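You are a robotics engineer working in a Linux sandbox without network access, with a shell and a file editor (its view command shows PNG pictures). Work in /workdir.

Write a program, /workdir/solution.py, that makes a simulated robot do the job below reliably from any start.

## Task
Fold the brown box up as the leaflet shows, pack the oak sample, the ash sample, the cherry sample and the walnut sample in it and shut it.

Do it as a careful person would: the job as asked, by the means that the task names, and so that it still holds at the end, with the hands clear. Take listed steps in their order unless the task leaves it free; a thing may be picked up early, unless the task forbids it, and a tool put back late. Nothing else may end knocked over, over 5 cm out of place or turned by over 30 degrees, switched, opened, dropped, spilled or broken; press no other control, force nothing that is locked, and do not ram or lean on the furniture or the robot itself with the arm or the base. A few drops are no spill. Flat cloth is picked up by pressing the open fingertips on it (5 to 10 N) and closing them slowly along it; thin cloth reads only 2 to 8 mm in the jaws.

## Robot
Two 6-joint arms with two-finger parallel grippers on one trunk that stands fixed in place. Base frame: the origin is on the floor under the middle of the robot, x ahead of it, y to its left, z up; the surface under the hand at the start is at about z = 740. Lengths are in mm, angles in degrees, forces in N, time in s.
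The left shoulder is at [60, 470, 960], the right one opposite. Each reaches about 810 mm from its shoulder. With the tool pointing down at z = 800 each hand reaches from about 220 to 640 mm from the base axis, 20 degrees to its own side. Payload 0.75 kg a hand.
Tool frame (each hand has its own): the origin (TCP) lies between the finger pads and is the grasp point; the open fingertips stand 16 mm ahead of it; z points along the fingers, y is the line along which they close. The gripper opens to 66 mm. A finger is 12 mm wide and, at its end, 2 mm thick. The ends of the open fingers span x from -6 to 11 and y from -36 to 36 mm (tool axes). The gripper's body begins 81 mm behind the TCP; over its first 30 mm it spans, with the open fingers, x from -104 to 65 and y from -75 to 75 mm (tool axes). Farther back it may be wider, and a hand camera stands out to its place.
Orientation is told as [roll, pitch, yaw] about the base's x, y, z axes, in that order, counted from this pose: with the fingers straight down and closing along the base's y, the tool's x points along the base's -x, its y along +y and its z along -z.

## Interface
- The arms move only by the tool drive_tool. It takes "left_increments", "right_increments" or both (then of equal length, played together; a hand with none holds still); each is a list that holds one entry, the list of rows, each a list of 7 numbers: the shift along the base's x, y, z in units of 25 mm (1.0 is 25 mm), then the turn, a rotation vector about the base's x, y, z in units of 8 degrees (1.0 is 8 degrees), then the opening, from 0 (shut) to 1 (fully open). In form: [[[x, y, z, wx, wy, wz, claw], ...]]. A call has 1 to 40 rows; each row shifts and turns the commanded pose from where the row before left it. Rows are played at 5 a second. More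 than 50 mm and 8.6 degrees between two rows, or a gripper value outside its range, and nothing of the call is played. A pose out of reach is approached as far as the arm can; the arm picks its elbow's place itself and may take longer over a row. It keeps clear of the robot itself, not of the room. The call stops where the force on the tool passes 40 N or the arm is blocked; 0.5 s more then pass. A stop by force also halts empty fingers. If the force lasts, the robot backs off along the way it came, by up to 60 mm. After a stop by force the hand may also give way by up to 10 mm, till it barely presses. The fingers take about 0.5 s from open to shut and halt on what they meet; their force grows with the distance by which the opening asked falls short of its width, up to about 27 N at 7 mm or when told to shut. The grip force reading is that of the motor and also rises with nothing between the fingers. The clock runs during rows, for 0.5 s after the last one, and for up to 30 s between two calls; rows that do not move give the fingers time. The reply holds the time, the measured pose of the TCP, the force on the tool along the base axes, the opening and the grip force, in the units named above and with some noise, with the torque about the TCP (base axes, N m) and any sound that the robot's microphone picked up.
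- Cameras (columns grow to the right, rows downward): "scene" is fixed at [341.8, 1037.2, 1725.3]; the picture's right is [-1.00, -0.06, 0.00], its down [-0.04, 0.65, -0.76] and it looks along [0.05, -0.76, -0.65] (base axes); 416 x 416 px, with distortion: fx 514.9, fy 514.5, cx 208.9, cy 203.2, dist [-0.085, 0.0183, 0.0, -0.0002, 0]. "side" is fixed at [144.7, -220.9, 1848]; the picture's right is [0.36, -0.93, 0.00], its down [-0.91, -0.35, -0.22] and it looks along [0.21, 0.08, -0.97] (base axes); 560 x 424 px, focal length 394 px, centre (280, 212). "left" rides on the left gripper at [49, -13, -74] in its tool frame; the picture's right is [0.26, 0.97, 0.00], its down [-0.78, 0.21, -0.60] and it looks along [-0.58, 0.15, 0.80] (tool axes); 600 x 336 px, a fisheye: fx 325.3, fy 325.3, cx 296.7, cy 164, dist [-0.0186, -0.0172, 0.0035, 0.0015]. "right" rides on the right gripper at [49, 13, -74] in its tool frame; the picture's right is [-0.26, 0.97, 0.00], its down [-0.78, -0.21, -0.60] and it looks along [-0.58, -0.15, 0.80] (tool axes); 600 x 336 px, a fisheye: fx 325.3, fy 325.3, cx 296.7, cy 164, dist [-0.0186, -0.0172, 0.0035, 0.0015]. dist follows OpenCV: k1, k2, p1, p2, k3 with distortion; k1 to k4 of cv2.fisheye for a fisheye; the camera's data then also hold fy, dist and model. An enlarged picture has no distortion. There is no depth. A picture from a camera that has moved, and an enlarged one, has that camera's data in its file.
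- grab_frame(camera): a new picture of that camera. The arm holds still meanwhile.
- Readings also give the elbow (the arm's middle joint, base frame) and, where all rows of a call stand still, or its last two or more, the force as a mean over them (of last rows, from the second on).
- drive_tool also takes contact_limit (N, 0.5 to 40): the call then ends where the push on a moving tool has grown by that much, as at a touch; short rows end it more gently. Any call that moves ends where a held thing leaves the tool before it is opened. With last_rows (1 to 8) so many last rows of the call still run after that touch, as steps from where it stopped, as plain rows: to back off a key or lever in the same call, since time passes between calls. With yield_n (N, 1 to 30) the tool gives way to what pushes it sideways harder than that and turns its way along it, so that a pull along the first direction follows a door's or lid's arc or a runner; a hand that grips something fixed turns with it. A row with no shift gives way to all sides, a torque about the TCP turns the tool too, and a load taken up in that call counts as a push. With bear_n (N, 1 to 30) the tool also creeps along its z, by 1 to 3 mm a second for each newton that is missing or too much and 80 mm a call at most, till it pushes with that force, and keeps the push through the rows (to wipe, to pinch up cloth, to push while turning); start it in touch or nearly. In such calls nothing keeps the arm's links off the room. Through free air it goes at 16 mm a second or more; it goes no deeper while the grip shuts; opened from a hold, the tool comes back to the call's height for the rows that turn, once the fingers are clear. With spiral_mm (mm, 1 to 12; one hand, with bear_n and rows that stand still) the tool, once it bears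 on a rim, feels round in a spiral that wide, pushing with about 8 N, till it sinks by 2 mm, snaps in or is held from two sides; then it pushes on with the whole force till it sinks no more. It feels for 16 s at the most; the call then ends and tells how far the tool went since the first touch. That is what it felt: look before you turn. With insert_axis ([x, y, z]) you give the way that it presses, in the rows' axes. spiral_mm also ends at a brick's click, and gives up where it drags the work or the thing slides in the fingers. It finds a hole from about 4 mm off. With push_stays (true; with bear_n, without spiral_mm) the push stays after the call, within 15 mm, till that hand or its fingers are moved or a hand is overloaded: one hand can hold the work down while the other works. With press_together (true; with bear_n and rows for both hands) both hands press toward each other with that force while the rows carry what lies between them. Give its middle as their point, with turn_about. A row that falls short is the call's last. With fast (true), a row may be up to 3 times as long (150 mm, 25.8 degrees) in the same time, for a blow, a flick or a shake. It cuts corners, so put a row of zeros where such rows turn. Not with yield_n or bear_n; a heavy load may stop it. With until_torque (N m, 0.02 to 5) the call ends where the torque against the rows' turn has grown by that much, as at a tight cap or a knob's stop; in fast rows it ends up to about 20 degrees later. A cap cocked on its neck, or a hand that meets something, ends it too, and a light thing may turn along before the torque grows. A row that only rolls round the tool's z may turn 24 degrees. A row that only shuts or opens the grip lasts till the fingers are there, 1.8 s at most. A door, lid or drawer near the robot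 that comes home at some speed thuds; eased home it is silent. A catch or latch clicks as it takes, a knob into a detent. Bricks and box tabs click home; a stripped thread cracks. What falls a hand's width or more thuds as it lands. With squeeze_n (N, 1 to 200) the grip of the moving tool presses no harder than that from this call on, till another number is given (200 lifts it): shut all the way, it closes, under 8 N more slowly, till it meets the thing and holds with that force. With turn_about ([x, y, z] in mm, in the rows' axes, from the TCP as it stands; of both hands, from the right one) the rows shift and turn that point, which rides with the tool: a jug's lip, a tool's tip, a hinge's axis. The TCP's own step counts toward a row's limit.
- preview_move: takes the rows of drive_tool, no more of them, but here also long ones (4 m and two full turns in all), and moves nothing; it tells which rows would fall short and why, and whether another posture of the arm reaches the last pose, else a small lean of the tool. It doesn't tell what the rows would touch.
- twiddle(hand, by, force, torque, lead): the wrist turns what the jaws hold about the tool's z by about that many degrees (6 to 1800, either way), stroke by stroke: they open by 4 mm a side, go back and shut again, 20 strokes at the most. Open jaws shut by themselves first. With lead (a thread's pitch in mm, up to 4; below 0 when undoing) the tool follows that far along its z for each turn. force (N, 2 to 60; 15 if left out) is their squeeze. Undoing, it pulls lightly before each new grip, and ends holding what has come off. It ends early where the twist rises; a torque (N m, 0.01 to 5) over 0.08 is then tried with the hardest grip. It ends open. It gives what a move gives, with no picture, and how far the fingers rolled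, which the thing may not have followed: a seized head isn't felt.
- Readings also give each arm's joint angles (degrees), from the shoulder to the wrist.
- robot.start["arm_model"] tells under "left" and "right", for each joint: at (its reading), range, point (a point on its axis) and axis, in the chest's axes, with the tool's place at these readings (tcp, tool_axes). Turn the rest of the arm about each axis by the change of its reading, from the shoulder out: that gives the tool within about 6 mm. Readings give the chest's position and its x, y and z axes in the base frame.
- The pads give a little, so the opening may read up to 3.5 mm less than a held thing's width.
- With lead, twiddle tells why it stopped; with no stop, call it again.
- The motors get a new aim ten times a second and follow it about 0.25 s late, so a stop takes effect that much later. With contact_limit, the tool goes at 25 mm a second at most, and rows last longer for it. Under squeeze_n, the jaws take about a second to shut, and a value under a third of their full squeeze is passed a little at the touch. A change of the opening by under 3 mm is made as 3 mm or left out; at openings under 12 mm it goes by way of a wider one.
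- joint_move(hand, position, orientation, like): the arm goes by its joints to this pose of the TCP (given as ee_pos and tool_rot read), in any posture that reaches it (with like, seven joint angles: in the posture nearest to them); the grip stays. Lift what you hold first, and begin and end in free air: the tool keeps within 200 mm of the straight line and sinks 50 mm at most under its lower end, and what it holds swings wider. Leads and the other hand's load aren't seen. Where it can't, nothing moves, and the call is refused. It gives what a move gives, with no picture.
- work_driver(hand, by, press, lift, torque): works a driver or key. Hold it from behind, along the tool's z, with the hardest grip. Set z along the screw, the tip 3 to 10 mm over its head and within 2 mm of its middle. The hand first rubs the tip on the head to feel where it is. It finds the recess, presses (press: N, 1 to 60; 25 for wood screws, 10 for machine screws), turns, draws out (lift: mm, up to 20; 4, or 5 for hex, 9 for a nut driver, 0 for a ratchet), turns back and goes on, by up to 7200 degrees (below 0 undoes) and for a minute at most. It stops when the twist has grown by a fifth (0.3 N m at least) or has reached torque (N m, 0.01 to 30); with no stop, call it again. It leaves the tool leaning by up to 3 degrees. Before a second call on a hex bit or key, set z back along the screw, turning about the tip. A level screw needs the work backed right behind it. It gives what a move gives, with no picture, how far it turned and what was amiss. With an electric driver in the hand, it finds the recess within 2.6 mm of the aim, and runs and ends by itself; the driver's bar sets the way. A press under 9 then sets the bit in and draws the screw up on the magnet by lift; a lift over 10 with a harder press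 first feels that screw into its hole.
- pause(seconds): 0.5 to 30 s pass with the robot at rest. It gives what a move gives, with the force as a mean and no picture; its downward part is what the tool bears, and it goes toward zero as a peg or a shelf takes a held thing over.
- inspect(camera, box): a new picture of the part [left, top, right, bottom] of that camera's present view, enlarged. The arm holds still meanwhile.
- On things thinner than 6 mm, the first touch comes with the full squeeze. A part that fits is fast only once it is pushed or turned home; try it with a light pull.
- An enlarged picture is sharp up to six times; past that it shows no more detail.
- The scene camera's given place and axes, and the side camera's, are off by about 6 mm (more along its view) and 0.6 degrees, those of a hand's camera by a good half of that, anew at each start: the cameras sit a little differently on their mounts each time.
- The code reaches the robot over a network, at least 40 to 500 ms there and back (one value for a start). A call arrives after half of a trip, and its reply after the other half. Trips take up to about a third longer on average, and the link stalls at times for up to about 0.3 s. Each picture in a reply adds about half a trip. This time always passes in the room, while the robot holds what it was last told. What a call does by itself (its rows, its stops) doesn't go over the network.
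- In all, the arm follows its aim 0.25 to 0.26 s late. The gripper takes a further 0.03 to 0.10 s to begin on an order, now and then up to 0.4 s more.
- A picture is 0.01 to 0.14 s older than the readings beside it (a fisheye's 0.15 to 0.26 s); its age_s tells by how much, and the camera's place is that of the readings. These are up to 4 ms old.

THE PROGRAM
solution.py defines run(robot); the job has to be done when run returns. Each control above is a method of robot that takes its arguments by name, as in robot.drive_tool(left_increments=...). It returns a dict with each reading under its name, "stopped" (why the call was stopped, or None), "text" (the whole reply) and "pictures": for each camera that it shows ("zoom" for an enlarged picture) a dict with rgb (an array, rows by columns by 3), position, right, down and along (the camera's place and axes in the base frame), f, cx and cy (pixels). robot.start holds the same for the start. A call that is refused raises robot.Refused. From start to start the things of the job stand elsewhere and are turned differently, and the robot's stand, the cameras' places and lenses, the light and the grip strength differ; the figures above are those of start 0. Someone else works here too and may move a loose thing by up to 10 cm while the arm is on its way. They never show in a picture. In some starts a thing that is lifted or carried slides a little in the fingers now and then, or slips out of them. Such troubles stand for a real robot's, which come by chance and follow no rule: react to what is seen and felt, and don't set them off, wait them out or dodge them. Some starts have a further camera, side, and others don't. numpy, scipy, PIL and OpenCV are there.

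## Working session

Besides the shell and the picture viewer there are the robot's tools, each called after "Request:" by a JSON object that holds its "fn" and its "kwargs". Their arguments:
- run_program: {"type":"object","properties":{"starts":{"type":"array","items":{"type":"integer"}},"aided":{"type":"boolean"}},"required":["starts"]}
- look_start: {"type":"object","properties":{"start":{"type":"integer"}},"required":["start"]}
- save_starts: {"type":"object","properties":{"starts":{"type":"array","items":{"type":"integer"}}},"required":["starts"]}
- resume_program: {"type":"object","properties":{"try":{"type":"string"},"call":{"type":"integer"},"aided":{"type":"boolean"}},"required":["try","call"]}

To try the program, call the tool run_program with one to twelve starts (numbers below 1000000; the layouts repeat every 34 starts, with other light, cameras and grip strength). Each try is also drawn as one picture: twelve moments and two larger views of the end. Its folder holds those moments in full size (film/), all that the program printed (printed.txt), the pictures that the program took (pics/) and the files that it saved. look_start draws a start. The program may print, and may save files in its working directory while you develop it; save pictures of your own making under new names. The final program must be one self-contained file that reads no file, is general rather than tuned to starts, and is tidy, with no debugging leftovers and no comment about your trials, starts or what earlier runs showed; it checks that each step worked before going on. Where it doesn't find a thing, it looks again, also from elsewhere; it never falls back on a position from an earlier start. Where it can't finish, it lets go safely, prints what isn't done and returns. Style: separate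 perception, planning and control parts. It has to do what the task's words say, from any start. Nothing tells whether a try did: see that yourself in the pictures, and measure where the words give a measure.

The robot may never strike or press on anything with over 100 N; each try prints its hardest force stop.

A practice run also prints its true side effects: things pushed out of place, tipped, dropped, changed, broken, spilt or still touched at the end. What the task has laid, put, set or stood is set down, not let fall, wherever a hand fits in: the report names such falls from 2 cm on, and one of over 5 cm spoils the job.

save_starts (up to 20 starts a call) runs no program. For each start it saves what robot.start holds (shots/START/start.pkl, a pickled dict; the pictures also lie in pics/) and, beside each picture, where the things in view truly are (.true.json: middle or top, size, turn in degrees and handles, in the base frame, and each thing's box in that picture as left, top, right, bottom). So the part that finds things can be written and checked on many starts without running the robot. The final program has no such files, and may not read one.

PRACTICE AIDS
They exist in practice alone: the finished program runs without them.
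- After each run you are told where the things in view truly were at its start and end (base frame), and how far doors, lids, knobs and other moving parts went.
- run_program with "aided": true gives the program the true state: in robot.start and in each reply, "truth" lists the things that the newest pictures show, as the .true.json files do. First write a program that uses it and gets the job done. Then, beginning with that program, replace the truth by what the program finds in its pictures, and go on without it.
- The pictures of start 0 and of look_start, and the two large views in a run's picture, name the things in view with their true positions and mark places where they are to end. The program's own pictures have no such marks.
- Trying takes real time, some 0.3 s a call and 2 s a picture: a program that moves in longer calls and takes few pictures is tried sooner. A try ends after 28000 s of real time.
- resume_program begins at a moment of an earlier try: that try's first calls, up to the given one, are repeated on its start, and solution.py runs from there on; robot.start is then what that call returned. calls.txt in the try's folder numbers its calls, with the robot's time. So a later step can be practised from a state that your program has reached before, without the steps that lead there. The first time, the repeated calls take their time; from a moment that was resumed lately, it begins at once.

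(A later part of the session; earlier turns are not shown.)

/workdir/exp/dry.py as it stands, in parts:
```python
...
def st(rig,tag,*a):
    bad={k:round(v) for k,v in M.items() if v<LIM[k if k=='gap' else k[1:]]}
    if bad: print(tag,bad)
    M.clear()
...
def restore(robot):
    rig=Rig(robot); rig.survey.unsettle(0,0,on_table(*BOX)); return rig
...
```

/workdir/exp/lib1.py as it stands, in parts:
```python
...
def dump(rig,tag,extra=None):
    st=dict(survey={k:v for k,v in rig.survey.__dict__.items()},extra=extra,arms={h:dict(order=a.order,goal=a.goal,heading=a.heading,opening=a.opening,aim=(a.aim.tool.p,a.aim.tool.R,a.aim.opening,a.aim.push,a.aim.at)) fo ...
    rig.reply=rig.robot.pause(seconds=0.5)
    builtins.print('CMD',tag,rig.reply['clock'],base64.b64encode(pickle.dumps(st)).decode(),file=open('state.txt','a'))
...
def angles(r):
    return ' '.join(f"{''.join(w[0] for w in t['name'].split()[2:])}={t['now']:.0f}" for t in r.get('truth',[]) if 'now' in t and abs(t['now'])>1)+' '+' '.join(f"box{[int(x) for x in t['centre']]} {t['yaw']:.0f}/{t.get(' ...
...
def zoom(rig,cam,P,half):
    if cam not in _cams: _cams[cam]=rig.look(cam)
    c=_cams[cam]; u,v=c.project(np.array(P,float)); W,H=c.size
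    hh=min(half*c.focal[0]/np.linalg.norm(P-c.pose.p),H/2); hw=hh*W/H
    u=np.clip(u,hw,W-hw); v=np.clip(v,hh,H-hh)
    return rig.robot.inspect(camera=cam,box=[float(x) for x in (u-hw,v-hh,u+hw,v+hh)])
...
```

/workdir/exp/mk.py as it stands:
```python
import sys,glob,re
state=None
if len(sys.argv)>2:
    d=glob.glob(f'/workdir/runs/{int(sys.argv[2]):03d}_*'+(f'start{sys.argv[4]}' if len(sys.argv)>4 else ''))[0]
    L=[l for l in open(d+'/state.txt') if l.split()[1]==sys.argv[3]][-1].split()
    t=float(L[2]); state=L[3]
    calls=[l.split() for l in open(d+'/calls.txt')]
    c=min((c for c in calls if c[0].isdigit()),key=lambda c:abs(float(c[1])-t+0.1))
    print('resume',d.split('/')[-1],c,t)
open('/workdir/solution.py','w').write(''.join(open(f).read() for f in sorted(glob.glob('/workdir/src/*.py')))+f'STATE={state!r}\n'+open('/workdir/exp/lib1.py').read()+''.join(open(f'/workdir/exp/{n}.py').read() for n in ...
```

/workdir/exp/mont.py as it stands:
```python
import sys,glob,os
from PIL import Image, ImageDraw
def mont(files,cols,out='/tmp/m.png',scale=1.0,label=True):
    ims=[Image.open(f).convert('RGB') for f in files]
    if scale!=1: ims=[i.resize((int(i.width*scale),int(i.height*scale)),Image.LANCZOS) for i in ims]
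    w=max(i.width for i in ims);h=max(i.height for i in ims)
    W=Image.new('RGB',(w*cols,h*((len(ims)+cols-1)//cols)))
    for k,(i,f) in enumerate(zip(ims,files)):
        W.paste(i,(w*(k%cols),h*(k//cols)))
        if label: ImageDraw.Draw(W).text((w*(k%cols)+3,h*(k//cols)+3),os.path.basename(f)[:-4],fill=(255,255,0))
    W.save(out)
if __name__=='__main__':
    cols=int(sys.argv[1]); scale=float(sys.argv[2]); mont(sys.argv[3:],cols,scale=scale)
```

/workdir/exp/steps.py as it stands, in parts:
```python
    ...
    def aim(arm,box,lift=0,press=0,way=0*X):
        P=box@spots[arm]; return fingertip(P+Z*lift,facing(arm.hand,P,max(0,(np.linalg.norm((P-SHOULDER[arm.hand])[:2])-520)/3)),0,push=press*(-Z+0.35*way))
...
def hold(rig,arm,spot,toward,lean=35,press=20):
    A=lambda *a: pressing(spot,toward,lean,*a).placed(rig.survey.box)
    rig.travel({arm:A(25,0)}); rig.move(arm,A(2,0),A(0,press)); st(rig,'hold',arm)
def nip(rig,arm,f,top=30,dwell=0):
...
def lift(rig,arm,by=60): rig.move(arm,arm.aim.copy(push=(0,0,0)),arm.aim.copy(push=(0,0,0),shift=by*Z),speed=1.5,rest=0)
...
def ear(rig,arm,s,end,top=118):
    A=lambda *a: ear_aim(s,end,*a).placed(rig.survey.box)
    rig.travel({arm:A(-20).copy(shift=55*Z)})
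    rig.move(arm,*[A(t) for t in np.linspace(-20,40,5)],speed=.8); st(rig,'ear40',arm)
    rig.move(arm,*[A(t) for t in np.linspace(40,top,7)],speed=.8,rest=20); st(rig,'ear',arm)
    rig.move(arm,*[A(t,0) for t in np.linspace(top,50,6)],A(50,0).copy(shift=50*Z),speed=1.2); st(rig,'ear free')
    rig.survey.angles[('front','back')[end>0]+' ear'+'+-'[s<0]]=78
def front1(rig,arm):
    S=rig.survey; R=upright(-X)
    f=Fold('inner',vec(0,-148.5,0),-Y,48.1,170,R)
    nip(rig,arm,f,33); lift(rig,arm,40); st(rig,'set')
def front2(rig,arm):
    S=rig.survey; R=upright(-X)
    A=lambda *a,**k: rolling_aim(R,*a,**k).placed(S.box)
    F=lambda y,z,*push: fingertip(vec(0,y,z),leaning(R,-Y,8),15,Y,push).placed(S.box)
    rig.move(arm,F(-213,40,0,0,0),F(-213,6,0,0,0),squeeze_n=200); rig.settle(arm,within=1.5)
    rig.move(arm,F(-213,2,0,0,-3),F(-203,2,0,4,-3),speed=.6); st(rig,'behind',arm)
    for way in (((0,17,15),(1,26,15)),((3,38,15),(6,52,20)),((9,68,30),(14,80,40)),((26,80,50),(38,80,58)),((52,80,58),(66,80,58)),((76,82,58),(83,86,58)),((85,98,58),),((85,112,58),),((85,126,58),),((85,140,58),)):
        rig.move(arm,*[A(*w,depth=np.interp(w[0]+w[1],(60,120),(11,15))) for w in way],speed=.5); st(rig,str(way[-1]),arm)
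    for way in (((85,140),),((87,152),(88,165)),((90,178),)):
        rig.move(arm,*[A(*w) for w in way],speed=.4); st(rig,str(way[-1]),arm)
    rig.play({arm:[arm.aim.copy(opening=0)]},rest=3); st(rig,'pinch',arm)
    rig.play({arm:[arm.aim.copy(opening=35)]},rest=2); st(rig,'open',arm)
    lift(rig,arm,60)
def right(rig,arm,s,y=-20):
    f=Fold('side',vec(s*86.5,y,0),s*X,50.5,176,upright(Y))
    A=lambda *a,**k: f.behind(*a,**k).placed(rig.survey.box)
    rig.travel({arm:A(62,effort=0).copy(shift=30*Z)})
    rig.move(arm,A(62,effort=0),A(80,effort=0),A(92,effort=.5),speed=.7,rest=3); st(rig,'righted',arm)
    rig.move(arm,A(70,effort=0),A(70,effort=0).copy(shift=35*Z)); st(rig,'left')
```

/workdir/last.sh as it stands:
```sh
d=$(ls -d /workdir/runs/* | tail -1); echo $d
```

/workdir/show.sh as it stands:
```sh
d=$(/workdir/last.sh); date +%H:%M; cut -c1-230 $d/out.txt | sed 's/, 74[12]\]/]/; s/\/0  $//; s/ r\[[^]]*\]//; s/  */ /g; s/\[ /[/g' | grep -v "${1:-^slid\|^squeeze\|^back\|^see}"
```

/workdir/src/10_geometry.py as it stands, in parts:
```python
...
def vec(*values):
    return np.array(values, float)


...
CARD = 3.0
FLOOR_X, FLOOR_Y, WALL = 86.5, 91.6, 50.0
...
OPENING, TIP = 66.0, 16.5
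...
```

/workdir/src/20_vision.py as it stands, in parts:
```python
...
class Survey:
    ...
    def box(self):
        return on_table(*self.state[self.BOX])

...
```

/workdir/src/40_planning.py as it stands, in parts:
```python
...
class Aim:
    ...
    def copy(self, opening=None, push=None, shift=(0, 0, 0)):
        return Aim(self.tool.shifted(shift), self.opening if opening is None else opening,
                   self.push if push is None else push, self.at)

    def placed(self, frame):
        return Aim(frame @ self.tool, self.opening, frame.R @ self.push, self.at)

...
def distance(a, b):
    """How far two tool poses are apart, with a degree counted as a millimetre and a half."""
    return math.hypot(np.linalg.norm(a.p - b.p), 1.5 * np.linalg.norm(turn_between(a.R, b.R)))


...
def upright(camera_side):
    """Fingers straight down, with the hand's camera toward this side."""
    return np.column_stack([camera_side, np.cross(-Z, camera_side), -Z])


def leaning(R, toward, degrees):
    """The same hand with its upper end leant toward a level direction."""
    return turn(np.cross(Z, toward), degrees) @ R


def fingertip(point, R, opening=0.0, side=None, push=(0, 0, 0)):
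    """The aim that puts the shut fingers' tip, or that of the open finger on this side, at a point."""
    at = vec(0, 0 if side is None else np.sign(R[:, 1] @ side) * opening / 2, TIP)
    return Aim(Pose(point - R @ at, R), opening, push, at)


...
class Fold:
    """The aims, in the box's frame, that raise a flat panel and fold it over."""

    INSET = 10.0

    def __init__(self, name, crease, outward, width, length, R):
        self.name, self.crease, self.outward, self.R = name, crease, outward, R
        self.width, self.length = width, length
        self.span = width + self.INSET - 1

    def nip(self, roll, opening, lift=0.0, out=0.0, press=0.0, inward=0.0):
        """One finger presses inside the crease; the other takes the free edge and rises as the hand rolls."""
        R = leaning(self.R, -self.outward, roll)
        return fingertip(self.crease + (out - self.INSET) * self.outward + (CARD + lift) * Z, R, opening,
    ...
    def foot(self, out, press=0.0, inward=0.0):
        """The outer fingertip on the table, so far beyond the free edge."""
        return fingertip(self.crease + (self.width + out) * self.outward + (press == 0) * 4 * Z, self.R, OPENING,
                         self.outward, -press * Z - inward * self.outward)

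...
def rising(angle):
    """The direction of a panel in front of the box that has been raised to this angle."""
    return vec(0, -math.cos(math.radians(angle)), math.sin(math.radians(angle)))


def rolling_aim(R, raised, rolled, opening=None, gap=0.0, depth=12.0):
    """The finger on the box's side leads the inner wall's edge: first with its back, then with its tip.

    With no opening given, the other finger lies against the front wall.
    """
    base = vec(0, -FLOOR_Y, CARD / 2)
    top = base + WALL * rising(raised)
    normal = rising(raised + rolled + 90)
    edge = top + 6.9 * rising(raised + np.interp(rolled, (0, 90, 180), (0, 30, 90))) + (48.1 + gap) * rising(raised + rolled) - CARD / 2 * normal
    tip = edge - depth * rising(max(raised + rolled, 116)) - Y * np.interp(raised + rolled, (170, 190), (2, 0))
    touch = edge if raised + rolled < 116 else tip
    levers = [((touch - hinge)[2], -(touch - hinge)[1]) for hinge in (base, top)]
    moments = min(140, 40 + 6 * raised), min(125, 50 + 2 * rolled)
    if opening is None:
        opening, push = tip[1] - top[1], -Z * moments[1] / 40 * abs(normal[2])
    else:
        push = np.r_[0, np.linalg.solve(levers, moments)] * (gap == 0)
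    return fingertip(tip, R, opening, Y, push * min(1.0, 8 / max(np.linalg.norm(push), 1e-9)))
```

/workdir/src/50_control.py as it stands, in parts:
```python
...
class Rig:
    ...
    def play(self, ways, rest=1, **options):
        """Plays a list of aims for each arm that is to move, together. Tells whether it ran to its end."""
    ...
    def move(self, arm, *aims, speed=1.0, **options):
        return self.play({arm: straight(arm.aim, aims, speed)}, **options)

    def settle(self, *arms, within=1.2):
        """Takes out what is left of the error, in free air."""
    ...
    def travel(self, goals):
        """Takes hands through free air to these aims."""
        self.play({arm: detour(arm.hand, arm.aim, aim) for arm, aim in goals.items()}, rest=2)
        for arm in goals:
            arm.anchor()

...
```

```bash
cd /workdir; ./show.sh; python3 exp/mont.py 2 1.0 $(./last.sh)/pics/*zoom.png
```

```text
12:24
ear40 r at[59. -122.4 18.1] err[-2. 2.8 -2.3] F[7.4 1.9 -3.1] w44.7 rfe=49 ls=80 rs=79 box[399, -57] 4
ear r at[59.5 -49.6 22.4] err[0.9 3.5 2.1] F[-2.9 -2.6 1. ] w44.5 rfe=140 rs=76 ls=80 box[399, -57] 4
ear free rfe=80 ls=80 rs=76 box[399, -57] 4
ear40 r at[-57.3 -127.8 20.7] err[3.7 -2.7 0.3] F[-4.2 -4.2 0.4] w44.7 lfe=38 rfe=80 ls=79 rs=76 box[399, -57] 4
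ear r at[-62.2 -48. 21.5] err[-3.6 5.2 1.2] F[-2.5 -1.7 0.9] w44.5 lfe=153 ls=73 rs=76 rfe=80 box[399, -57] 4
ear free lfe=88 rs=76 ls=73 rfe=80 box[399, -57] 4
righted r at[-83.3 -22.1 40.9] err[3.3 -2.1 0.4] F[-7.1 -6.1 3.2] w66.0 ls=92 lfe=88 rs=76 rfe=80 box[399, -57] 4
left ls=80 lfe=88 rs=76 rfe=80 box[399, -57] 4
righted r at[87.8 -18.3 36. ] err[1.1 1.7 -4.5] F[12.6 6.7 -5. ] w66.0 rs=92 rfe=80 ls=80 lfe=88 box[398, -58] 3
left rs=80 rfe=80 ls=80 lfe=88 box[398, -58] 3
rolled Q8.3 r at[-5.7 -136.9 0.2] err[-5.7 1.6 -2.8] F[-1.5 -6.4 26. ] w54.9 iw=20 wt=22 lfe=88 rfe=80 ls=80 rs=80 box[398, -58] 3
set iw=4 wt=6 rfe=80 lfe=88 ls=80 rs=80 box[398, -58] 3
behind r at[-3.4 -198.9 1. ] err[-3.4 4.1 -1. ] F[-5.5 -7.9 6.2] w14.1 iw=4 wt=5 ls=80 rs=80 rfe=80 lfe=88 box[398, -58] 3
(1, 26, 15) r at[-3.1 -195.2 14.2] err[-3.1 3.5 0.1] F[-1.3 -11.5 0.2] w12.8 iw=12 wt=12 ls=80 rs=80 rfe=80 lfe=88 box[398, -57] 3
(6, 52, 20) r at[-2.7 -179.7 39.7] err[-2.7 1.5 0.2] F[-3.4 -8.4 0.2] w18.1 iw=22 wt=28 fw=4 lfe=88 rfe=80 ls=80 rs=80 box[398, -57] 3
(14, 80, 40) r at[-3. -146.5 56.5] err[-3. 4.8 2.2] F[-2.6 -4.3 -0.2] w39.3 iw=27 wt=56 fw=9 lfe=88 rfe=80 ls=80 rs=80 box[398, -57] 3
(38, 80, 58) r at[-3. -117.6 67.1] err[-3. 4.1 -1.5] F[-0.7 -4.8 1.7] w58.0 iw=24 wt=68 fw=27 lfe=88 rfe=80 ls=80 rs=80 box[398, -57] 3
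(66, 80, 58) r at[-7. -81.9 70.2] err[-7. 5.2 -3.6] F[-2.5 -3.4 1.5] w58.3 iw=9 wt=34 fw=10 lfe=88 rfe=80 ls=80 rs=80 box[398, -57] 3
(83, 86, 58) r at[-4.6 -63. 61. ] err[-4.6 1.9 -4.3] F[-3.2 -4. 1. ] w58.3 lfe=88 fw=10 iw=9 rfe=80 wt=34 ls=80 rs=80 box[398, -57] 3
(85, 98, 58) r at[-4.3 -58.7 53. ] err[-4.3 1.3 -4. ] F[-3.5 -3.7 1. ] w58.3 lfe=88 fw=10 rfe=80 wt=34 iw=9 ls=80 rs=80 box[398, -57] 3
(85, 112, 58) r at[-4.4 -58.2 43.7] err[-4.4 1.3 -4.7] F[-1.8 -2.8 1. ] w58.3 fw=10 lfe=88 rfe=80 wt=34 iw=9 ls=80 rs=80 box[398, -57] 3
(85, 126, 58) r at[-6.8 -61. 33.4] err[-6.8 0.6 -6.7] F[-2.9 -2.3 1.4] w58.3 fw=10 lfe=88 wt=34 rfe=80 iw=9 ls=80 rs=80 box[398, -57] 3
(85, 140, 58) r at[-6.2 -66.4 25.7] err[-6.2 -0.7 -6.9] F[-2.2 -2. 1.2] w58.3 fw=10 wt=34 lfe=88 iw=9 rfe=80 ls=80 rs=80 box[398, -57] 3
(85, 140) r at[-1.5 -63.3 28. ] err[-1.5 0.2 -2.4] F[-3.6 -3.8 1.8] w32.9 fw=10 lfe=88 rfe=80 wt=34 iw=9 ls=80 rs=80 box[398, -57] 3
(88, 165) r at[0.1 -73.2 18.6] err[0.1 1.4 -0.2] F[0. 0.8 1.4] w18.9 fw=10 lfe=88 rfe=80 wt=34 iw=9 ls=80 rs=80 box[398, -57] 3
(90, 178) r at[0.3 -80.7 16.2] err[0.3 1.2 0.6] F[0.6 2.6 1.3] w9.8 fw=10 wt=34 lfe=88 rfe=80 iw=9 ls=80 rs=80 box[398, -57] 3
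pinch r at[0.4 -81.2 15.9] err[0.4 0.7 0.3] F[-0.3 -0.1 1.4] w0.0 fw=10 wt=34 rfe=80 lfe=88 iw=9 ls=80 rs=80 box[398, -57] 3
open r at[-0. -81.4 15.7] err[-0. 0.5 0.1] F[0.5 1.1 1.9] w34.9 fw=10 wt=34 lfe=88 rfe=80 iw=9 ls=80 rs=80 box[398, -57] 3
```

```bash
cd /workdir; python3 - <<'E'
s=open('src/40_planning.py').read()
s=s.replace('''    INSET = 10.0

    def __init__(self, name, crease, outward, width, length, R):''','''    def __init__(self, name, crease, outward, width, length, R, inset=10.0):''')
s=s.replace("""        self.width, self.length = width, length
        self.span = width + self.INSET - 1""","""        self.width, self.length, self.inset = width, length, inset
        self.span = width + inset - 1""").replace("self.INSET","self.inset")
s=s.replace("""    tip = edge - depth * rising(max(raised + rolled, 116)) - Y * np.interp(raised + rolled, (170, 190), (2, 0))
    touch = edge if raised + rolled < 116 else tip""","""    tip = edge - depth * rising(max(raised + rolled, 108)) - Y * np.interp(raised + rolled, (170, 190), (2, 0))
    touch = edge if raised + rolled < 108 else tip
    R = leaning(R, -Y, np.interp(raised + rolled, (120, 160), (8, 0)))""")
open('src/40_planning.py','w').write(s)
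s=open('exp/steps.py').read()
s=s.replace("-Y,48.1,170,R)","-Y,48.1,170,R,4.5)")
i=s.index("    for way in (((0,17,15)"); j=s.index("\n",i)
s=s[:i]+"    for way in (((0,17,15),(1,26,15),(3,38,15),(8,50,20)),((18,60,30),(30,68,40)),((40,80,50),(52,87,58)),((66,88,58),(78,88,58)),((84,92,58),),((85,102,58),),((85,114,58),),((85,126,58),),((85,140,58),)):"+s[j:]
open('exp/steps.py','w').write(s)
E
cat > exp/e17.py <<'E'
def run(robot):
    rig=restore(robot); S=rig.survey; L,R=rig.arms['left'],rig.arms['right']
    front1(rig,R); dump(rig,'front1')
    front2(rig,R); zoom(rig,'side',S.box@vec(0,-80,0),170); dump(rig,'front2')
E
python3 exp/mk.py steps+e17 33 ears
```

```text
resume 033_start0 ['72', '193.0', 's', 'pause'] 193.0
```

Request:
{"fn": "resume_program", "kwargs": {"try": "033_start0", "call": 72, "aided": true}}

```text
start 0: the program ran to its end; ended at 255 s after 34 calls; force stops 0; side effects: sample box is still touched; picture: runs/034_start0/film.png
truly, at the start (base frame, mm): brown box middle [342.0, -49.0, 741.0], turned 9.0 degrees; oak sample middle [439.0, 334.0, 750.0], turned 92.0 degrees; brown box inside top [342.0, -47.0, 743.0], turned 9.0 degrees; ash sample middle [270.0, -350.0, 750.0], turned 50.0 degrees; cherry sample middle [660.0, 392.0, 750.0], turned 11.0 degrees; walnut sample middle [548.0, -415.0, 750.0], turned -151.0 degrees; brown box right lid wing middle [407.0, 195.0, 741.0], turned to 0.0 degrees (shut 90.0, open 0.0); brown box right back ear middle [435.0, 83.0, 741.0], turned to 0.0 degrees (shut 90.0, open 0.0); brown box lid middle [308.0, 177.0, 741.0], turned to 0.0 degrees (shut 90.0, open 0.0); brown box back wall middle [325.0, 66.0, 741.0], turned to -0.0 degrees (shut 90.0, open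 0.0); brown box inner wall middle [369.0, -220.0, 741.0], turned to 0.0 degrees (shut 90.0, open 0.0); brown box wall top middle [365.0, -192.0, 741.0], turned to -0.0 degrees (shut 90.0, open 0.0); brown box front wall middle [360.0, -164.0, 741.0], turned to -0.0 degrees (shut 90.0, open 0.0); brown box right front ear middle [471.0, -148.0, 741.0], turned to -0.0 degrees (shut 90.0, open 0.0); brown box lid flap middle [291.0, 282.0, 741.0], turned to 0.0 degrees (shut 90.0, open 0.0); brown box right side middle [453.0, -32.0, 741.0], turned to 0.0 degrees (shut 90.0, open 0.0)
truly, at the end (base frame, mm): brown box middle [398.0, -57.0, 741.0], turned 3.0 degrees; oak sample middle [455.0, 339.0, 750.0], turned 114.0 degrees; brown box inside top [398.0, -55.0, 743.0], turned 3.0 degrees; ash sample middle [270.0, -350.0, 750.0], turned 50.0 degrees; cherry sample middle [660.0, 392.0, 750.0], turned 11.0 degrees; walnut sample middle [548.0, -415.0, 750.0], turned -151.0 degrees; brown box inner wall middle [405.0, -168.0, 806.0], turned to 68.8 degrees (shut 90.0, open 0.0); brown box back wall middle [391.0, 59.0, 742.0], turned to 0.4 degrees (shut 90.0, open 0.0); brown box wall top middle [405.0, -182.0, 784.0], turned to 7.8 degrees (shut 90.0, open 0.0); brown box front wall middle [404.0, -164.0, 761.0], turned to 51.2 degrees (shut 90.0, open 0.0); brown box right front ear middle [466.0, -146.0, 771.0], turned to 80.4 degrees (shut 90.0, open 0.0); brown box left front ear middle [341.0, -150.0, 771.0], turned to 87.4 degrees (shut 90.0, open 0.0); brown box left back ear middle [300.0, 54.0, 766.0], turned to -0.7 degrees (shut 90.0, open 0.0); brown box right back ear middle [483.0, 64.0, 766.0], turned to -0.9 degrees (shut 90.0, open 0.0); brown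 box left side middle [307.0, -62.0, 766.0], turned to 80.0 degrees (shut 90.0, open 0.0); brown box right side middle [489.0, -52.0, 766.0], turned to 79.7 degrees (shut 90.0, open 0.0)
truly, parts that move: brown box right lid wing turns from 90 (shut) to 0 (open) degrees: 0 at the start, 0 to 0 on the way, 0 at the end; brown box right back ear turns from 90 (shut) to 0 (open) degrees: 0 at the start, -1 to 0 on the way, -0.9 at the end; brown box lid turns from 90 (shut) to 0 (open) degrees: 0 at the start, -0.4 to 0 on the way, -0.4 at the end; brown box back wall turns from 90 (shut) to 0 (open) degrees: -0 at the start, -0 to 0.4 on the way, 0.4 at the end; brown box inner wall turns from 90 (shut) to 0 (open) degrees: 0 at the start, 0 to 120.3 on the way, 68.8 at the end; brown box wall top turns from 90 (shut) to 0 (open) degrees: -0 at the start, -0 to 21 on the way, 7.8 at the end; brown box front wall turns from 90 (shut) to 0 (open) degrees: -0 at the start, -0.3 to 91.2 on the way, 51.2 at the end; brown box right front ear turns from 90 (shut) to 0 (open) degrees: -0 at the start, -1 to 140.4 on the way, 80.4 at the end
```

```bash
cd /workdir; ./show.sh; python3 exp/mont.py 2 1.0 $(./last.sh)/pics/*zoom.png
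```

```text
12:27
rolled Q7.9 r at[-2.7 -143.1 0.6] err[-2.7 0.9 -2.4] F[-3. -8.8 25. ] w49.6 iw=29 wt=10 rfe=80 lfe=88 ls=80 rs=80 box[398, -58] 3
set iw=9 rfe=80 lfe=88 ls=80 rs=80 box[398, -58] 3
behind r at[-3.2 -199.1 1.1] err[-3.2 3.9 -0.9] F[-3.6 -6.8 4.5] w14.2 iw=9 ls=80 rs=80 rfe=80 lfe=88 box[398, -58] 3
(8, 50, 20) r at[-2.9 -175.9 41.6] err[-2.9 3.6 0.7] F[-2.9 -5.2 -0.5] w20.2 iw=42 wt=14 fw=4 lfe=88 rfe=80 ls=80 rs=80 box[398, -57] 3
(30, 68, 40) r at[-2.9 -137.1 67. ] err[-2.9 3. 0.1] F[-2. -4.7 -1.9] w40.0 iw=63 wt=15 fw=24 lfe=88 rfe=80 ls=80 rs=80 box[398, -57] 3
(52, 87, 58) r at[-3.2 -98.2 68.7] err[-3.2 3.2 -1.9] F[-5.1 -6.1 2.5] w56.7 iw=82 wt=15 fw=45 lfe=88 rfe=80 ls=80 rs=80 box[398, -57] 3
(78, 88, 58) r at[-3.2 -69.2 63.8] err[-3.2 1. -2.7] F[-5.4 -5. 3.4] w56.9 iw=84 wt=15 fw=69 lfe=88 rfe=84 ls=80 rs=78 box[398, -57] 3
(84, 92, 58) r at[-3.3 -61.7 60.5] err[-3.3 0.7 -0.7] F[-4.2 -4. 3.8] w57.0 iw=84 wt=14 fw=76 lfe=88 rfe=92 ls=80 rs=78 box[398, -57] 3
(85, 102, 58) r at[-3.3 -55. 56.1] err[-3.3 4.5 1.6] F[-4.9 -3.3 6.8] w57.1 iw=84 wt=14 fw=83 lfe=88 rfe=101 ls=80 rs=79 box[398, -57] 3
(85, 114, 58) r at[-3.4 -50.1 52.4] err[-3.4 9.5 5.2] F[0.2 3.2 7.5] w57.6 iw=85 wt=14 fw=88 lfe=89 rfe=108 ls=80 rs=82 box[398, -57] 3
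(85, 126, 58) r at[-3.2 -47.7 49.2] err[-3.2 13.9 9.1] F[0.2 5.1 13.6] w57.4 wt=14 iw=87 fw=91 lfe=94 rfe=113 rs=84 ls=80 box[398, -57] 3
(85, 140, 58) r at[-3.2 -47.7 48.1] err[-3.2 17.9 15.5] F[-2.3 2.3 19.3] w57.4 wt=14 iw=88 fw=91 lfe=94 rfe=113 rs=85 ls=80 box[398, -57] 3
(85, 140) r at[-2.2 -58. 39.1] err[-2.2 5.4 8.6] F[-9.1 -6.6 14.8] w36.3 iw=106 wt=11 fw=91 lfe=91 rfe=91 ls=82 rs=82 box[398, -57] 3
(88, 165) r at[-1.2 -68.3 37.4] err[-1.2 6.3 18.6] F[-8.7 -5.3 27.6] w28.6 wt=13 iw=113 fw=90 lfe=91 rfe=91 ls=83 rs=83 box[398, -57] 3
(90, 178) r at[-0.9 -73.9 35.7] err[-0.9 8.1 20. ] F[-8.2 -5.5 26.8] w26.8 wt=15 iw=116 fw=90 lfe=91 rfe=91 ls=84 rs=84 box[398, -57] 3
pinch r at[-0.3 -75.8 33.3] err[-0.3 6.1 17.6] F[-10.8 -6.5 24.7] w23.2 wt=21 iw=119 fw=90 lfe=90 rfe=90 ls=85 rs=85 box[398, -57] 3
open r at[0.5 -73.8 22.6] err[0.5 8.1 7. ] F[-1.3 2. 5.9] w35.2 iw=120 wt=21 fw=90 rfe=90 lfe=90 ls=85 rs=85 box[398, -57] 3
```

```bash
cd /workdir
python3 - <<'E'
s=open('src/40_planning.py').read()
i=s.index('def rolling_aim(')
s=s[:i]+'''def on_roll(raised, top, inner, place):
    """A point on the outside of the inner wall, so far from its crease, with the three front creases at these angles."""
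    return (vec(0, -FLOOR_Y, CARD / 2) + WALL * rising(raised) + 6.9 * rising(raised + top)
            + place * rising(raised + top + inner) - CARD / 2 * rising(raised + top + inner + 90))


def creasing_aim(R, top, inner, depth, push=0.0, pull=0.0):
    """The outer finger behind the inner wall, its tip so deep below the free edge, while the front wall lies flat."""
    tip = on_roll(0, top, inner, 48) - depth * rising(max(top + inner, 83.5))
    return fingertip(tip, R, OPENING, -Y, push * rising(top + inner + 90) + pull * rising(top + inner))


def on_wall(raised, height):
    """A point on the outside of the front wall."""
    return vec(0, -FLOOR_Y, CARD / 2) + height * rising(raised) - CARD / 2 * rising(raised + 90)


def raising_aim(R, raised, tilt):
    """The outer finger under and behind the front wall."""
    tip = on_wall(raised, 55) - 11 * rising(max(raised, 83.5 - tilt))
    return fingertip(tip, leaning(R, -Y, tilt), OPENING, -Y, 3 * rising(raised + 90))


def straddling_aim(R, raised, top, inner, place, height, press=0.0):
    """One fingertip on the inner wall and the other on the front wall."""
    tip = on_roll(raised, top, inner, place)
    across = tip - on_wall(raised, height)
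    tilt = math.degrees(math.atan2(across[2], across[1]))
    return fingertip(tip, leaning(R, -Y, tilt), np.linalg.norm(across), Y, -press * Z)
'''
open('src/40_planning.py','w').write(s)
s=open('exp/steps.py').read()
i=s.index('def front1('); j=s.index('def right(')
s=s[:i]+s[j:]+'''def front1(rig,arm):
    S=rig.survey; R=upright(-X)
    f=Fold('inner',vec(0,-148.5,0),-Y,48.1,170,R,4.5)
    nip(rig,arm,f,33)
    A=lambda *a,**k: creasing_aim(R,*a,**k).placed(S.box)
    rig.move(arm,*[f.foot(*a).placed(S.box) for a in ((6,),(6,5),(-2,5,6))],speed=.6); st(rig,'foot',arm)
    for way in (((4,10,10,1.5,-4),(10,18,10,2.5,-4),(13,28,13,2.5,-3)),((15,45,27,2.5,-1),(15,58,31,2.5,-1),(15,69,33,3,0)),((25,70,32,8,3),(40,70,31,8,3)),((55,70,30,8,3),(70,70,29,7,3)),((82,72,28,7,2),(94,74,27,7,2))):
        rig.move(arm,*[A(*w) for w in way],speed=.5); st(rig,str(way[-1]),arm)
    rig.move(arm,arm.aim,rest=25); st(rig,'held',arm)
    rig.move(arm,A(75,60,27,3),A(60,48,27),A(48,36,27),A(40,30,27)); st(rig,'free',arm)
    lift(rig,arm,60); st(rig,'set')
def front2(rig,arm):
    S=rig.survey; R=upright(-X)
    A=lambda *a: raising_aim(R,*a).placed(S.box)
    V=lambda *a: straddling_aim(R,*a).placed(S.box)
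    F=lambda y,z,*push: fingertip(vec(0,y,z),leaning(R,-Y,25),OPENING,-Y,push).placed(S.box)
    rig.travel({arm:F(-165,70,0,0,0)}); rig.move(arm,F(-162,5,0,0,0),squeeze_n=200); rig.settle(arm,within=1.5)
    rig.move(arm,F(-160,0,0,0,-3),F(-143,0,0,4,-3),speed=.6); st(rig,'under',arm)
    for way in (((10,27),(25,30),(45,35)),((65,38),(83,38))):
        rig.move(arm,*[A(*w) for w in way],speed=.6); st(rig,str(way[-1]),arm)
    for way in (((84,50,40,36,42,0),),((85,58,48,36,42,2),),((86,66,56,36,38,4),),((87,72,66,36,32,4),),((88,76,80,36,24,3),),((90,80,98,36,17,2),)):
        rig.move(arm,*[V(*w) for w in way],speed=.4); st(rig,str(way[-1]),arm)
    rig.play({arm:[arm.aim.copy(opening=0)]},rest=3); st(rig,'pinch',arm)
    rig.play({arm:[arm.aim.copy(opening=35)]},rest=2); st(rig,'open',arm)
    lift(rig,arm,60)
'''
open('exp/steps.py','w').write(s)
E
cat > exp/e16.py <<'E'
def run(robot):
    rig=restore(robot); S=rig.survey; L,R=rig.arms['left'],rig.arms['right']
    lift(rig,L,20); hold(rig,L,vec(0,25,0),Y,42,22)
    front1(rig,R); dump(rig,'front1')
    lift(rig,L,20); hold(rig,L,vec(0,72,0),Y,42)
    ear(rig,R,1,-1,143); ear(rig,R,-1,-1,136)
    right(rig,R,-1); right(rig,R,1); dump(rig,'ears')
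    front2(rig,R); zoom(rig,'side',S.box@vec(0,-80,0),170); dump(rig,'front2')
E
timeout 280 python3 exp/dry.py steps+e16 391 -54 3 | tail -30;  python3 exp/mk.py steps+e16 27 sides
```

```text
hold {'lhull': 24}
rolled Q {'gap': 35}
back Q {'gap': 37}
(40, 70, 31, 8, 3) {'gap': 32}
(70, 70, 29, 7, 3) {'gap': 26}
(94, 74, 27, 7, 2) {'gap': 28}
held {'gap': 29}
free {'gap': 38}
hold {'lhull': 24}
righted {'gap': 34}
left {'gap': 32}
righted {'gap': 15}
left {'gap': 30}
under {'gap': 32}
time 153
resume 027_start0 ['56', '128.2', 's', 'pause'] 128.2
```

Request:
{"fn": "resume_program", "kwargs": {"try": "027_start0", "call": 56, "aided": true}}

```text
start 0: the program ran to its end; ended at 285 s after 59 calls; force stops 0; side effects: sample box is still touched; picture: runs/035_start0/film.png
truly, at the start (base frame, mm): brown box middle [342.0, -49.0, 741.0], turned 9.0 degrees; oak sample middle [439.0, 334.0, 750.0], turned 92.0 degrees; brown box inside top [342.0, -47.0, 743.0], turned 9.0 degrees; ash sample middle [270.0, -350.0, 750.0], turned 50.0 degrees; cherry sample middle [660.0, 392.0, 750.0], turned 11.0 degrees; walnut sample middle [548.0, -415.0, 750.0], turned -151.0 degrees; brown box right lid wing middle [407.0, 195.0, 741.0], turned to 0.0 degrees (shut 90.0, open 0.0); brown box right back ear middle [435.0, 83.0, 741.0], turned to 0.0 degrees (shut 90.0, open 0.0); brown box lid middle [308.0, 177.0, 741.0], turned to 0.0 degrees (shut 90.0, open 0.0); brown box back wall middle [325.0, 66.0, 741.0], turned to -0.0 degrees (shut 90.0, open 0.0); brown box inner wall middle [369.0, -220.0, 741.0], turned to 0.0 degrees (shut 90.0, open 0.0); brown box wall top middle [365.0, -192.0, 741.0], turned to -0.0 degrees (shut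 90.0, open 0.0); brown box front wall middle [360.0, -164.0, 741.0], turned to -0.0 degrees (shut 90.0, open 0.0); brown box right front ear middle [471.0, -148.0, 741.0], turned to -0.0 degrees (shut 90.0, open 0.0); brown box lid flap middle [291.0, 282.0, 741.0], turned to 0.0 degrees (shut 90.0, open 0.0); brown box right side middle [453.0, -32.0, 741.0], turned to 0.0 degrees (shut 90.0, open 0.0)
truly, at the end (base frame, mm): brown box middle [400.0, 27.0, 741.0], turned 0.0 degrees; oak sample middle [490.0, 381.0, 750.0], turned 103.0 degrees; brown box inside top [400.0, 29.0, 743.0], turned 0.0 degrees; ash sample middle [270.0, -350.0, 750.0], turned 50.0 degrees; cherry sample middle [660.0, 392.0, 750.0], turned 11.0 degrees; walnut sample middle [548.0, -415.0, 750.0], turned -151.0 degrees; brown box left side middle [309.0, 27.0, 766.0], turned to 79.8 degrees (shut 90.0, open 0.0); brown box inner wall middle [401.0, -145.0, 748.0], turned to 11.6 degrees (shut 90.0, open 0.0); brown box wall top middle [401.0, -118.0, 742.0], turned to 1.0 degrees (shut 90.0, open 0.0); brown box right side middle [491.0, 28.0, 766.0], turned to 79.5 degrees (shut 90.0, open 0.0); brown box front wall middle [400.0, -89.0, 742.0], turned to 0.7 degrees (shut 90.0, open 0.0); brown box right front ear middle [492.0, -90.0, 766.0], turned to -0.8 degrees (shut 90.0, open 0.0); brown box back wall middle [399.0, 144.0, 741.0], turned to 0.1 degrees (shut 90.0, open 0.0); brown box left front ear middle [310.0, -91.0, 766.0], turned to 1.3 degrees (shut 90.0, open 0.0); brown box left back ear middle [308.0, 143.0, 766.0], turned to -0.7 degrees (shut 90.0, open 0.0); brown box right back ear middle [491.0, 144.0, 766.0], turned to -0.9 degrees (shut 90.0, open 0.0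)
truly, parts that move: brown box right lid wing turns from 90 (shut) to 0 (open) degrees: 0 at the start, 0 to 0 on the way, 0 at the end; brown box right back ear turns from 90 (shut) to 0 (open) degrees: 0 at the start, -1 to 0 on the way, -0.9 at the end; brown box lid turns from 90 (shut) to 0 (open) degrees: 0 at the start, -0.4 to 0 on the way, -0 at the end; brown box back wall turns from 90 (shut) to 0 (open) degrees: -0 at the start, -0 to 0.4 on the way, 0.1 at the end; brown box inner wall turns from 90 (shut) to 0 (open) degrees: 0 at the start, 0 to 29 on the way, 11.6 at the end; brown box wall top turns from 90 (shut) to 0 (open) degrees: -0 at the start, -0 to 10.3 on the way, 1 at the end; brown box front wall turns from 90 (shut) to 0 (open) degrees: -0 at the start, -0.3 to 2.1 on the way, 0.7 at the end; brown box right front ear turns from 90 (shut) to 0 (open) degrees: -0 at the start, -1 to -0 on the way, -0.8 at the end
```

```bash
cd /workdir; ./show.sh '^slid\|^squeeze\|^back\|^see\|^ear\|^right\|^hold'; python3 exp/mont.py 2 1.0 $(./last.sh)/pics/*zoom.png
```

```text
12:37
rolled Q7.9 r at[-2.4 -143.3 0.2] err[-2.4 0.7 -2.8] F[-3.8 -11.1 26.1] w49.9 iw=29 wt=10 ls=80 rs=79 box[399, -58] 4
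foot r at[-0.8 -196.7 1.1] err[-0.8 -2.1 1.1] F[-6.3 -16.1 13.6] w65.0 iw=9 ls=80 rs=79 box[400, -58] 4
(13, 28, 13, 2.5, -3) r at[-0.7 -189.9 20.1] err[-0.7 -5.8 -0.4] F[-0.4 -9.1 0. ] w66.0 iw=23 wt=9 ls=80 rs=79 box[400, -58] 4
(15, 69, 33, 3, 0) r at[4.6 -189.7 16.1] err[4.6 -38.4 -2. ] F[-11.9 -27.5 9.9] w66.1 iw=23 wt=5 ls=80 rs=79 box[402, -56] 4
STOPPED stopped in row 5 (right hand): the arm was blocked (hand on something outside); the commanded pose is now the measured one []
(40, 70, 31, 8, 3) r at[10.7 -152.4 20.8] err[0. 0. 0.] F[-1.2 -2.1 0.5] w66.0 iw=21 wt=7 fw=2 ls=80 rs=79 box[406, -51] 5/0 STOP stopped in row 5 (right hand): the arm was blocked (hand on something outside)
(70, 70, 29, 7, 3) r at[-8.8 -109.3 27.2] err[-8.8 21. 5.9] F[-4.8 -5.7 1.1] w66.0 iw=24 wt=10 fw=2 rs=79 ls=80 box[398, 21] 0
(94, 74, 27, 7, 2) r at[-8.6 -107.9 15.9] err[-8.6 13. 1.7] F[-3.9 -4.7 0.8] w66.0 iw=15 wt=4 fw=2 rs=79 ls=80 box[399, 29] 0
held r at[-7.9 -107.2 15.6] err[-7.9 13.7 1.4] F[-3.3 -2.9 0.7] w66.0 iw=15 wt=4 fw=2 rs=79 ls=80 box[399, 29] 0
free r at[3.8 -157.6 31.2] err[3.8 4. 7.5] F[4. 3.3 -2. ] w66.0 iw=12 wt=1 rs=79 ls=80 box[399, 29] 0
set wt=1 rs=79 ls=80 iw=12 box[399, 29] 0
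left lfe=1 ls=80 rs=79 wt=1 iw=12 box[400, 28] 0
left ls=80 rs=80 wt=1 iw=12 lfe=1 box[400, 28] 0
under r at[-7.6 -130. -0.2] err[-7.6 13. -0.2] F[-3. -1.2 1.9] w66.0 iw=12 wt=1 ls=80 rs=80 lfe=1 box[400, 28] 0
(45, 35) r at[0.1 -115.7 36.3] err[0.1 8.6 5.2] F[4.4 3.9 -1.4] w66.0 iw=12 wt=1 ls=80 rs=80 lfe=1 box[400, 28] 0
(83, 38) r at[-4.7 -88.4 49.7] err[-4.7 10.1 4.7] F[-2.7 -1.6 0. ] w66.0 iw=12 wt=1 ls=80 rs=80 lfe=1 box[400, 28] 0
(84, 50, 40, 36, 42, 0) r at[0.5 -55.8 61.9] err[0.5 0.6 0.4] F[-3. -3.3 0.6] w46.0 iw=12 wt=1 ls=80 rs=80 lfe=1 box[400, 27] 0
(85, 58, 48, 36, 42, 2) r at[0. -54.5 48.2] err[0. 0.4 -1.8] F[-1.5 -1.6 0.5] w43.0 iw=12 wt=1 ls=80 rs=80 lfe=1 box[400, 27] 0
(86, 66, 56, 36, 38, 4) r at[-1.7 -58.1 34.3] err[-1.7 -1.6 -4.7] F[-4.3 -4.8 0.8] w40.0 iw=12 wt=1 ls=80 rs=80 lfe=1 box[400, 27] 0
(87, 72, 66, 36, 32, 4) r at[-1.5 -62.5 25.9] err[-1.5 -1.3 -3.6] F[-4.1 -4. 1.9] w34.0 iw=12 wt=1 ls=80 rs=80 lfe=1 box[400, 27] 0
(88, 76, 80, 36, 24, 3) r at[-0.7 -69.9 19. ] err[-0.7 -0.3 -2.7] F[-4.4 -4.5 1.7] w24.9 iw=12 wt=1 ls=80 rs=80 lfe=1 box[400, 27] 0
(90, 80, 98, 36, 17, 2) r at[0.2 -82.6 14.2] err[0.2 -0.6 -2.6] F[1.6 1.6 0.6] w10.8 iw=12 wt=1 ls=80 rs=80 lfe=1 box[400, 27] 0
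pinch r at[-0.1 -82.9 13.9] err[-0.1 -0.9 -2.9] F[-1. -0.4 1.7] w0.0 iw=12 ls=80 rs=80 lfe=1 box[400, 27] 0
open r at[-0.4 -83.3 13.8] err[-0.4 -1.3 -2.9] F[-1.4 -1.6 1. ] w34.9 iw=12 ls=80 rs=80 lfe=1 box[400, 27] 0
```

```bash
cd /workdir; python3 - <<'E'
s=open('exp/steps.py').read()
s=s.replace("((4,10,10,1.5,-4),(10,18,10,2.5,-4),(13,28,13,2.5,-3)),((15,45,27,2.5,-1),(15,58,31,2.5,-1),(15,69,33,3,0)),((25,70,32,8,3),(40,70,31,8,3)),((55,70,30,8,3),(70,70,29,7,3)),((82,72,28,7,2),(94,74,27,7,2))",
"((4,10,10,1.5,-4),(10,18,10,2.5,-4),(13,28,10,2.5,-4),(15,43,10,2.5,-4),(15,58,11,2.5,-3),(15,75,12,3,-2)),((15,77,22,4,-2),(15,77,31,6,-2)),((25,77,31,7,3),(40,77,30,7,4)),((55,77,29,7,4),(70,77,28,6,4)),((82,77,27,6,3),(92,78,26,6,2))")
s=s.replace("rig.move(arm,*[A(*w) for w in way],speed=.5); st(rig,str(way[-1]),arm)\n    rig.move(arm,arm.aim","rig.move(arm,*[A(*w) for w in way],speed=.5); st(rig,str(way[-1]),arm)\n        assert distance(arm.tool,arm.aim.tool)<25\n    rig.move(arm,arm.aim")
open('exp/steps.py','w').write(s)
E
python3 exp/mk.py steps+e16 27 sides
```

```text
resume 027_start0 ['56', '128.2', 's', 'pause'] 128.2
```

Request:
{"fn": "resume_program", "kwargs": {"try": "027_start0", "call": 56, "aided": true}}

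```text
start 0: the program crashed; ended at 172 s after 19 calls; force stops 0; side effects: sample box is still touched; sample box inner is still touched; picture: runs/036_start0/film.png
truly, at the start (base frame, mm): brown box middle [342.0, -49.0, 741.0], turned 9.0 degrees; oak sample middle [439.0, 334.0, 750.0], turned 92.0 degrees; brown box inside top [342.0, -47.0, 743.0], turned 9.0 degrees; ash sample middle [270.0, -350.0, 750.0], turned 50.0 degrees; cherry sample middle [660.0, 392.0, 750.0], turned 11.0 degrees; walnut sample middle [548.0, -415.0, 750.0], turned -151.0 degrees; brown box right lid wing middle [407.0, 195.0, 741.0], turned to 0.0 degrees (shut 90.0, open 0.0); brown box right back ear middle [435.0, 83.0, 741.0], turned to 0.0 degrees (shut 90.0, open 0.0); brown box lid middle [308.0, 177.0, 741.0], turned to 0.0 degrees (shut 90.0, open 0.0); brown box back wall middle [325.0, 66.0, 741.0], turned to -0.0 degrees (shut 90.0, open 0.0); brown box inner wall middle [369.0, -220.0, 741.0], turned to 0.0 degrees (shut 90.0, open 0.0); brown box wall top middle [365.0, -192.0, 741.0], turned to -0.0 degrees (shut 90.0, open 0.0); brown box front wall middle [360.0, -164.0, 741.0], turned to -0.0 degrees (shut 90.0, open 0.0); brown box right front ear middle [471.0, -148.0, 741.0], turned to -0.0 degrees (shut 90.0, open 0.0); brown box lid flap middle [291.0, 282.0, 741.0], turned to 0.0 degrees (shut 90.0, open 0.0); brown box right side middle [453.0, -32.0, 741.0], turned to 0.0 degrees (shut 90.0, open 0.0)
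truly, at the end (base frame, mm): brown box middle [399.0, -57.0, 741.0], turned 4.0 degrees; oak sample middle [455.0, 339.0, 750.0], turned 114.0 degrees; brown box inside top [399.0, -56.0, 743.0], turned 4.0 degrees; ash sample middle [270.0, -350.0, 750.0], turned 50.0 degrees; cherry sample middle [660.0, 392.0, 750.0], turned 11.0 degrees; walnut sample middle [548.0, -415.0, 750.0], turned -151.0 degrees; brown box inner wall middle [408.0, -186.0, 759.0], turned to 133.1 degrees (shut 90.0, open 0.0); brown box front wall middle [407.0, -174.0, 742.0], turned to 2.1 degrees (shut 90.0, open 0.0); brown box wall top middle [409.0, -202.0, 744.0], turned to 8.6 degrees (shut 90.0, open 0.0); brown box back wall middle [392.0, 59.0, 741.0], turned to 0.2 degrees (shut 90.0, open 0.0); brown box left front ear middle [316.0, -181.0, 766.0], turned to -0.8 degrees (shut 90.0, open 0.0); brown box left side middle [309.0, -63.0, 766.0], turned to 79.8 degrees (shut 90.0, open 0.0); brown box right side middle [490.0, -52.0, 766.0], turned to 79.4 degrees (shut 90.0, open 0.0); brown box right front ear middle [498.0, -169.0, 766.0], turned to -0.9 degrees (shut 90.0, open 0.0); brown box left back ear middle [301.0, 53.0, 766.0], turned to -0.8 degrees (shut 90.0, open 0.0); brown box right back ear middle [483.0, 64.0, 766.0], turned to -0.9 degrees (shut 90.0, open 0.0)
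truly, parts that move: brown box right lid wing turns from 90 (shut) to 0 (open) degrees: 0 at the start, 0 to 0 on the way, 0 at the end; brown box right back ear turns from 90 (shut) to 0 (open) degrees: 0 at the start, -1 to 0 on the way, -0.9 at the end; brown box lid turns from 90 (shut) to 0 (open) degrees: 0 at the start, -0.4 to 0 on the way, -0 at the end; brown box back wall turns from 90 (shut) to 0 (open) degrees: -0 at the start, -0 to 0.3 on the way, 0.2 at the end; brown box inner wall turns from 90 (shut) to 0 (open) degrees: 0 at the start, 0 to 133.1 on the way, 133.1 at the end; brown box wall top turns from 90 (shut) to 0 (open) degrees: -0 at the start, -0 to 12.3 on the way, 8.6 at the end; brown box front wall turns from 90 (shut) to 0 (open) degrees: -0 at the start, -0.3 to 2.1 on the way, 2.1 at the end; brown box right front ear turns from 90 (shut) to 0 (open) degrees: -0 at the start, -1 to -0 on the way, -0.9 at the end
Traceback (most recent call last):
  File "solution.py", line 878, in run
    front1(rig,R); dump(rig,'front1')
    ~~~~~~^^^^^^^
  File "solution.py", line 857, in front1
    assert distance(arm.tool,arm.aim.tool)<25
           ^^^^^^^^^^^^^^^^^^^^^^^^^^^^^^^^^^
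AssertionError
```

```bash
cd /workdir; ./show.sh '^slid\|^squeeze\|^back\|^see\|^ear\|^right\|^hold'; python3 exp/mont.py 2 1.0 $(./last.sh)/pics/*zoom.png
```

```text
12:39
rolled Q8.0 r at[-2. -143.2 0.2] err[-2. 0.8 -2.8] F[-0.9 -7.7 23.7] w50.1 iw=28 wt=11 ls=80 rs=79 box[399, -57] 4
foot r at[-0.3 -196.1 1.2] err[-0.3 -1.5 1.2] F[-6.5 -14.8 10.2] w65.8 iw=9 ls=80 rs=79 box[399, -57] 4
(15, 75, 12, 3, -2) r at[-0.2 -146.1 39.9] err[-0.2 3.6 0.6] F[-3.4 -7.2 2.1] w66.0 iw=82 fw=2 wt=12 ls=80 rs=79 box[399, -57] 4
(15, 77, 31, 6, -2) r at[-1.3 -131.1 25.2] err[-1.3 18.1 4.9] F[1.4 -1.9 3.7] w66.0 iw=119 wt=10 ls=80 rs=79 box[399, -57] 4
(40, 77, 30, 7, 4) r at[-6.6 -115.3 29. ] err[-6.6 24.8 6.3] F[-4.1 -7.1 1.7] w66.0 iw=133 fw=2 wt=9 ls=80 rs=79 box[399, -57] 4Traceback (most recent call last):
  File "/workdir/exp/mont.py", line 13, in <module>
    cols=int(sys.argv[1]); scale=float(sys.argv[2]); mont(sys.argv[3:],cols,scale=scale)
                                                     ~~~~^^^^^^^^^^^^^^^^^^^^^^^^^^^^^^^
  File "/workdir/exp/mont.py", line 4, in mont
    ims=[Image.open(f).convert('RGB') for f in files]
         ~~~~~~~~~~^^^
    fp = builtins.open(filename, "rb")
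FileNotFoundError: [Errno 2] No such file or directory: '/workdir/runs/036_start0/pics/*zoom.png'
```

```bash
cd /workdir; python3 - <<'E'
s=open('src/40_planning.py').read()
s=s.replace("def creasing_aim(R, top, inner, depth, push=0.0, pull=0.0):","def creasing_aim(R, top, inner, depth, tilt=0.0, push=0.0, pull=0.0):")
s=s.replace("""max(top + inner, 83.5))
    return fingertip(tip, R, OPENING""","""max(top + inner, 83.5 - tilt))
    return fingertip(tip, leaning(R, -Y, tilt), OPENING""")
open('src/40_planning.py','w').write(s)
s=open('exp/steps.py').read()
i=s.index("    for way in (((4,10,10"); j=s.index("\n",i)
s=s[:i]+"""    for way in (((4,10,10,0,1.5,-4),(10,18,10,0,2.5,-4),(13,28,10,0,2.5,-4),(14,43,10,0,2.5,-3),(14,58,10,5,2.5,-2),(14,72,10,10,2.5,0)),((8,55,11,25,1,0),(2,36,12,38)),((2,36,29,38),),((8,55,30,30,3,0),(15,70,30,22,7,3)),((28,72,30,15,8,4),(42,72,30,10,8,4)),((56,72,30,5,7,4),(70,72,30,0,7,4)),((82,74,30,0,6,3),(92,76,30,0,6,2))):"""+s[j:]
s=s.replace("A(75,60,27,3),A(60,48,27),A(48,36,27),A(40,30,27)","A(75,60,30,0,3),A(60,48,30),A(48,36,30,10),A(36,26,30,20)").replace("<25","<32")
open('exp/steps.py','w').write(s)
E
python3 exp/mk.py steps+e16 27 sides
```

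```text
resume 027_start0 ['56', '128.2', 's', 'pause'] 128.2
```

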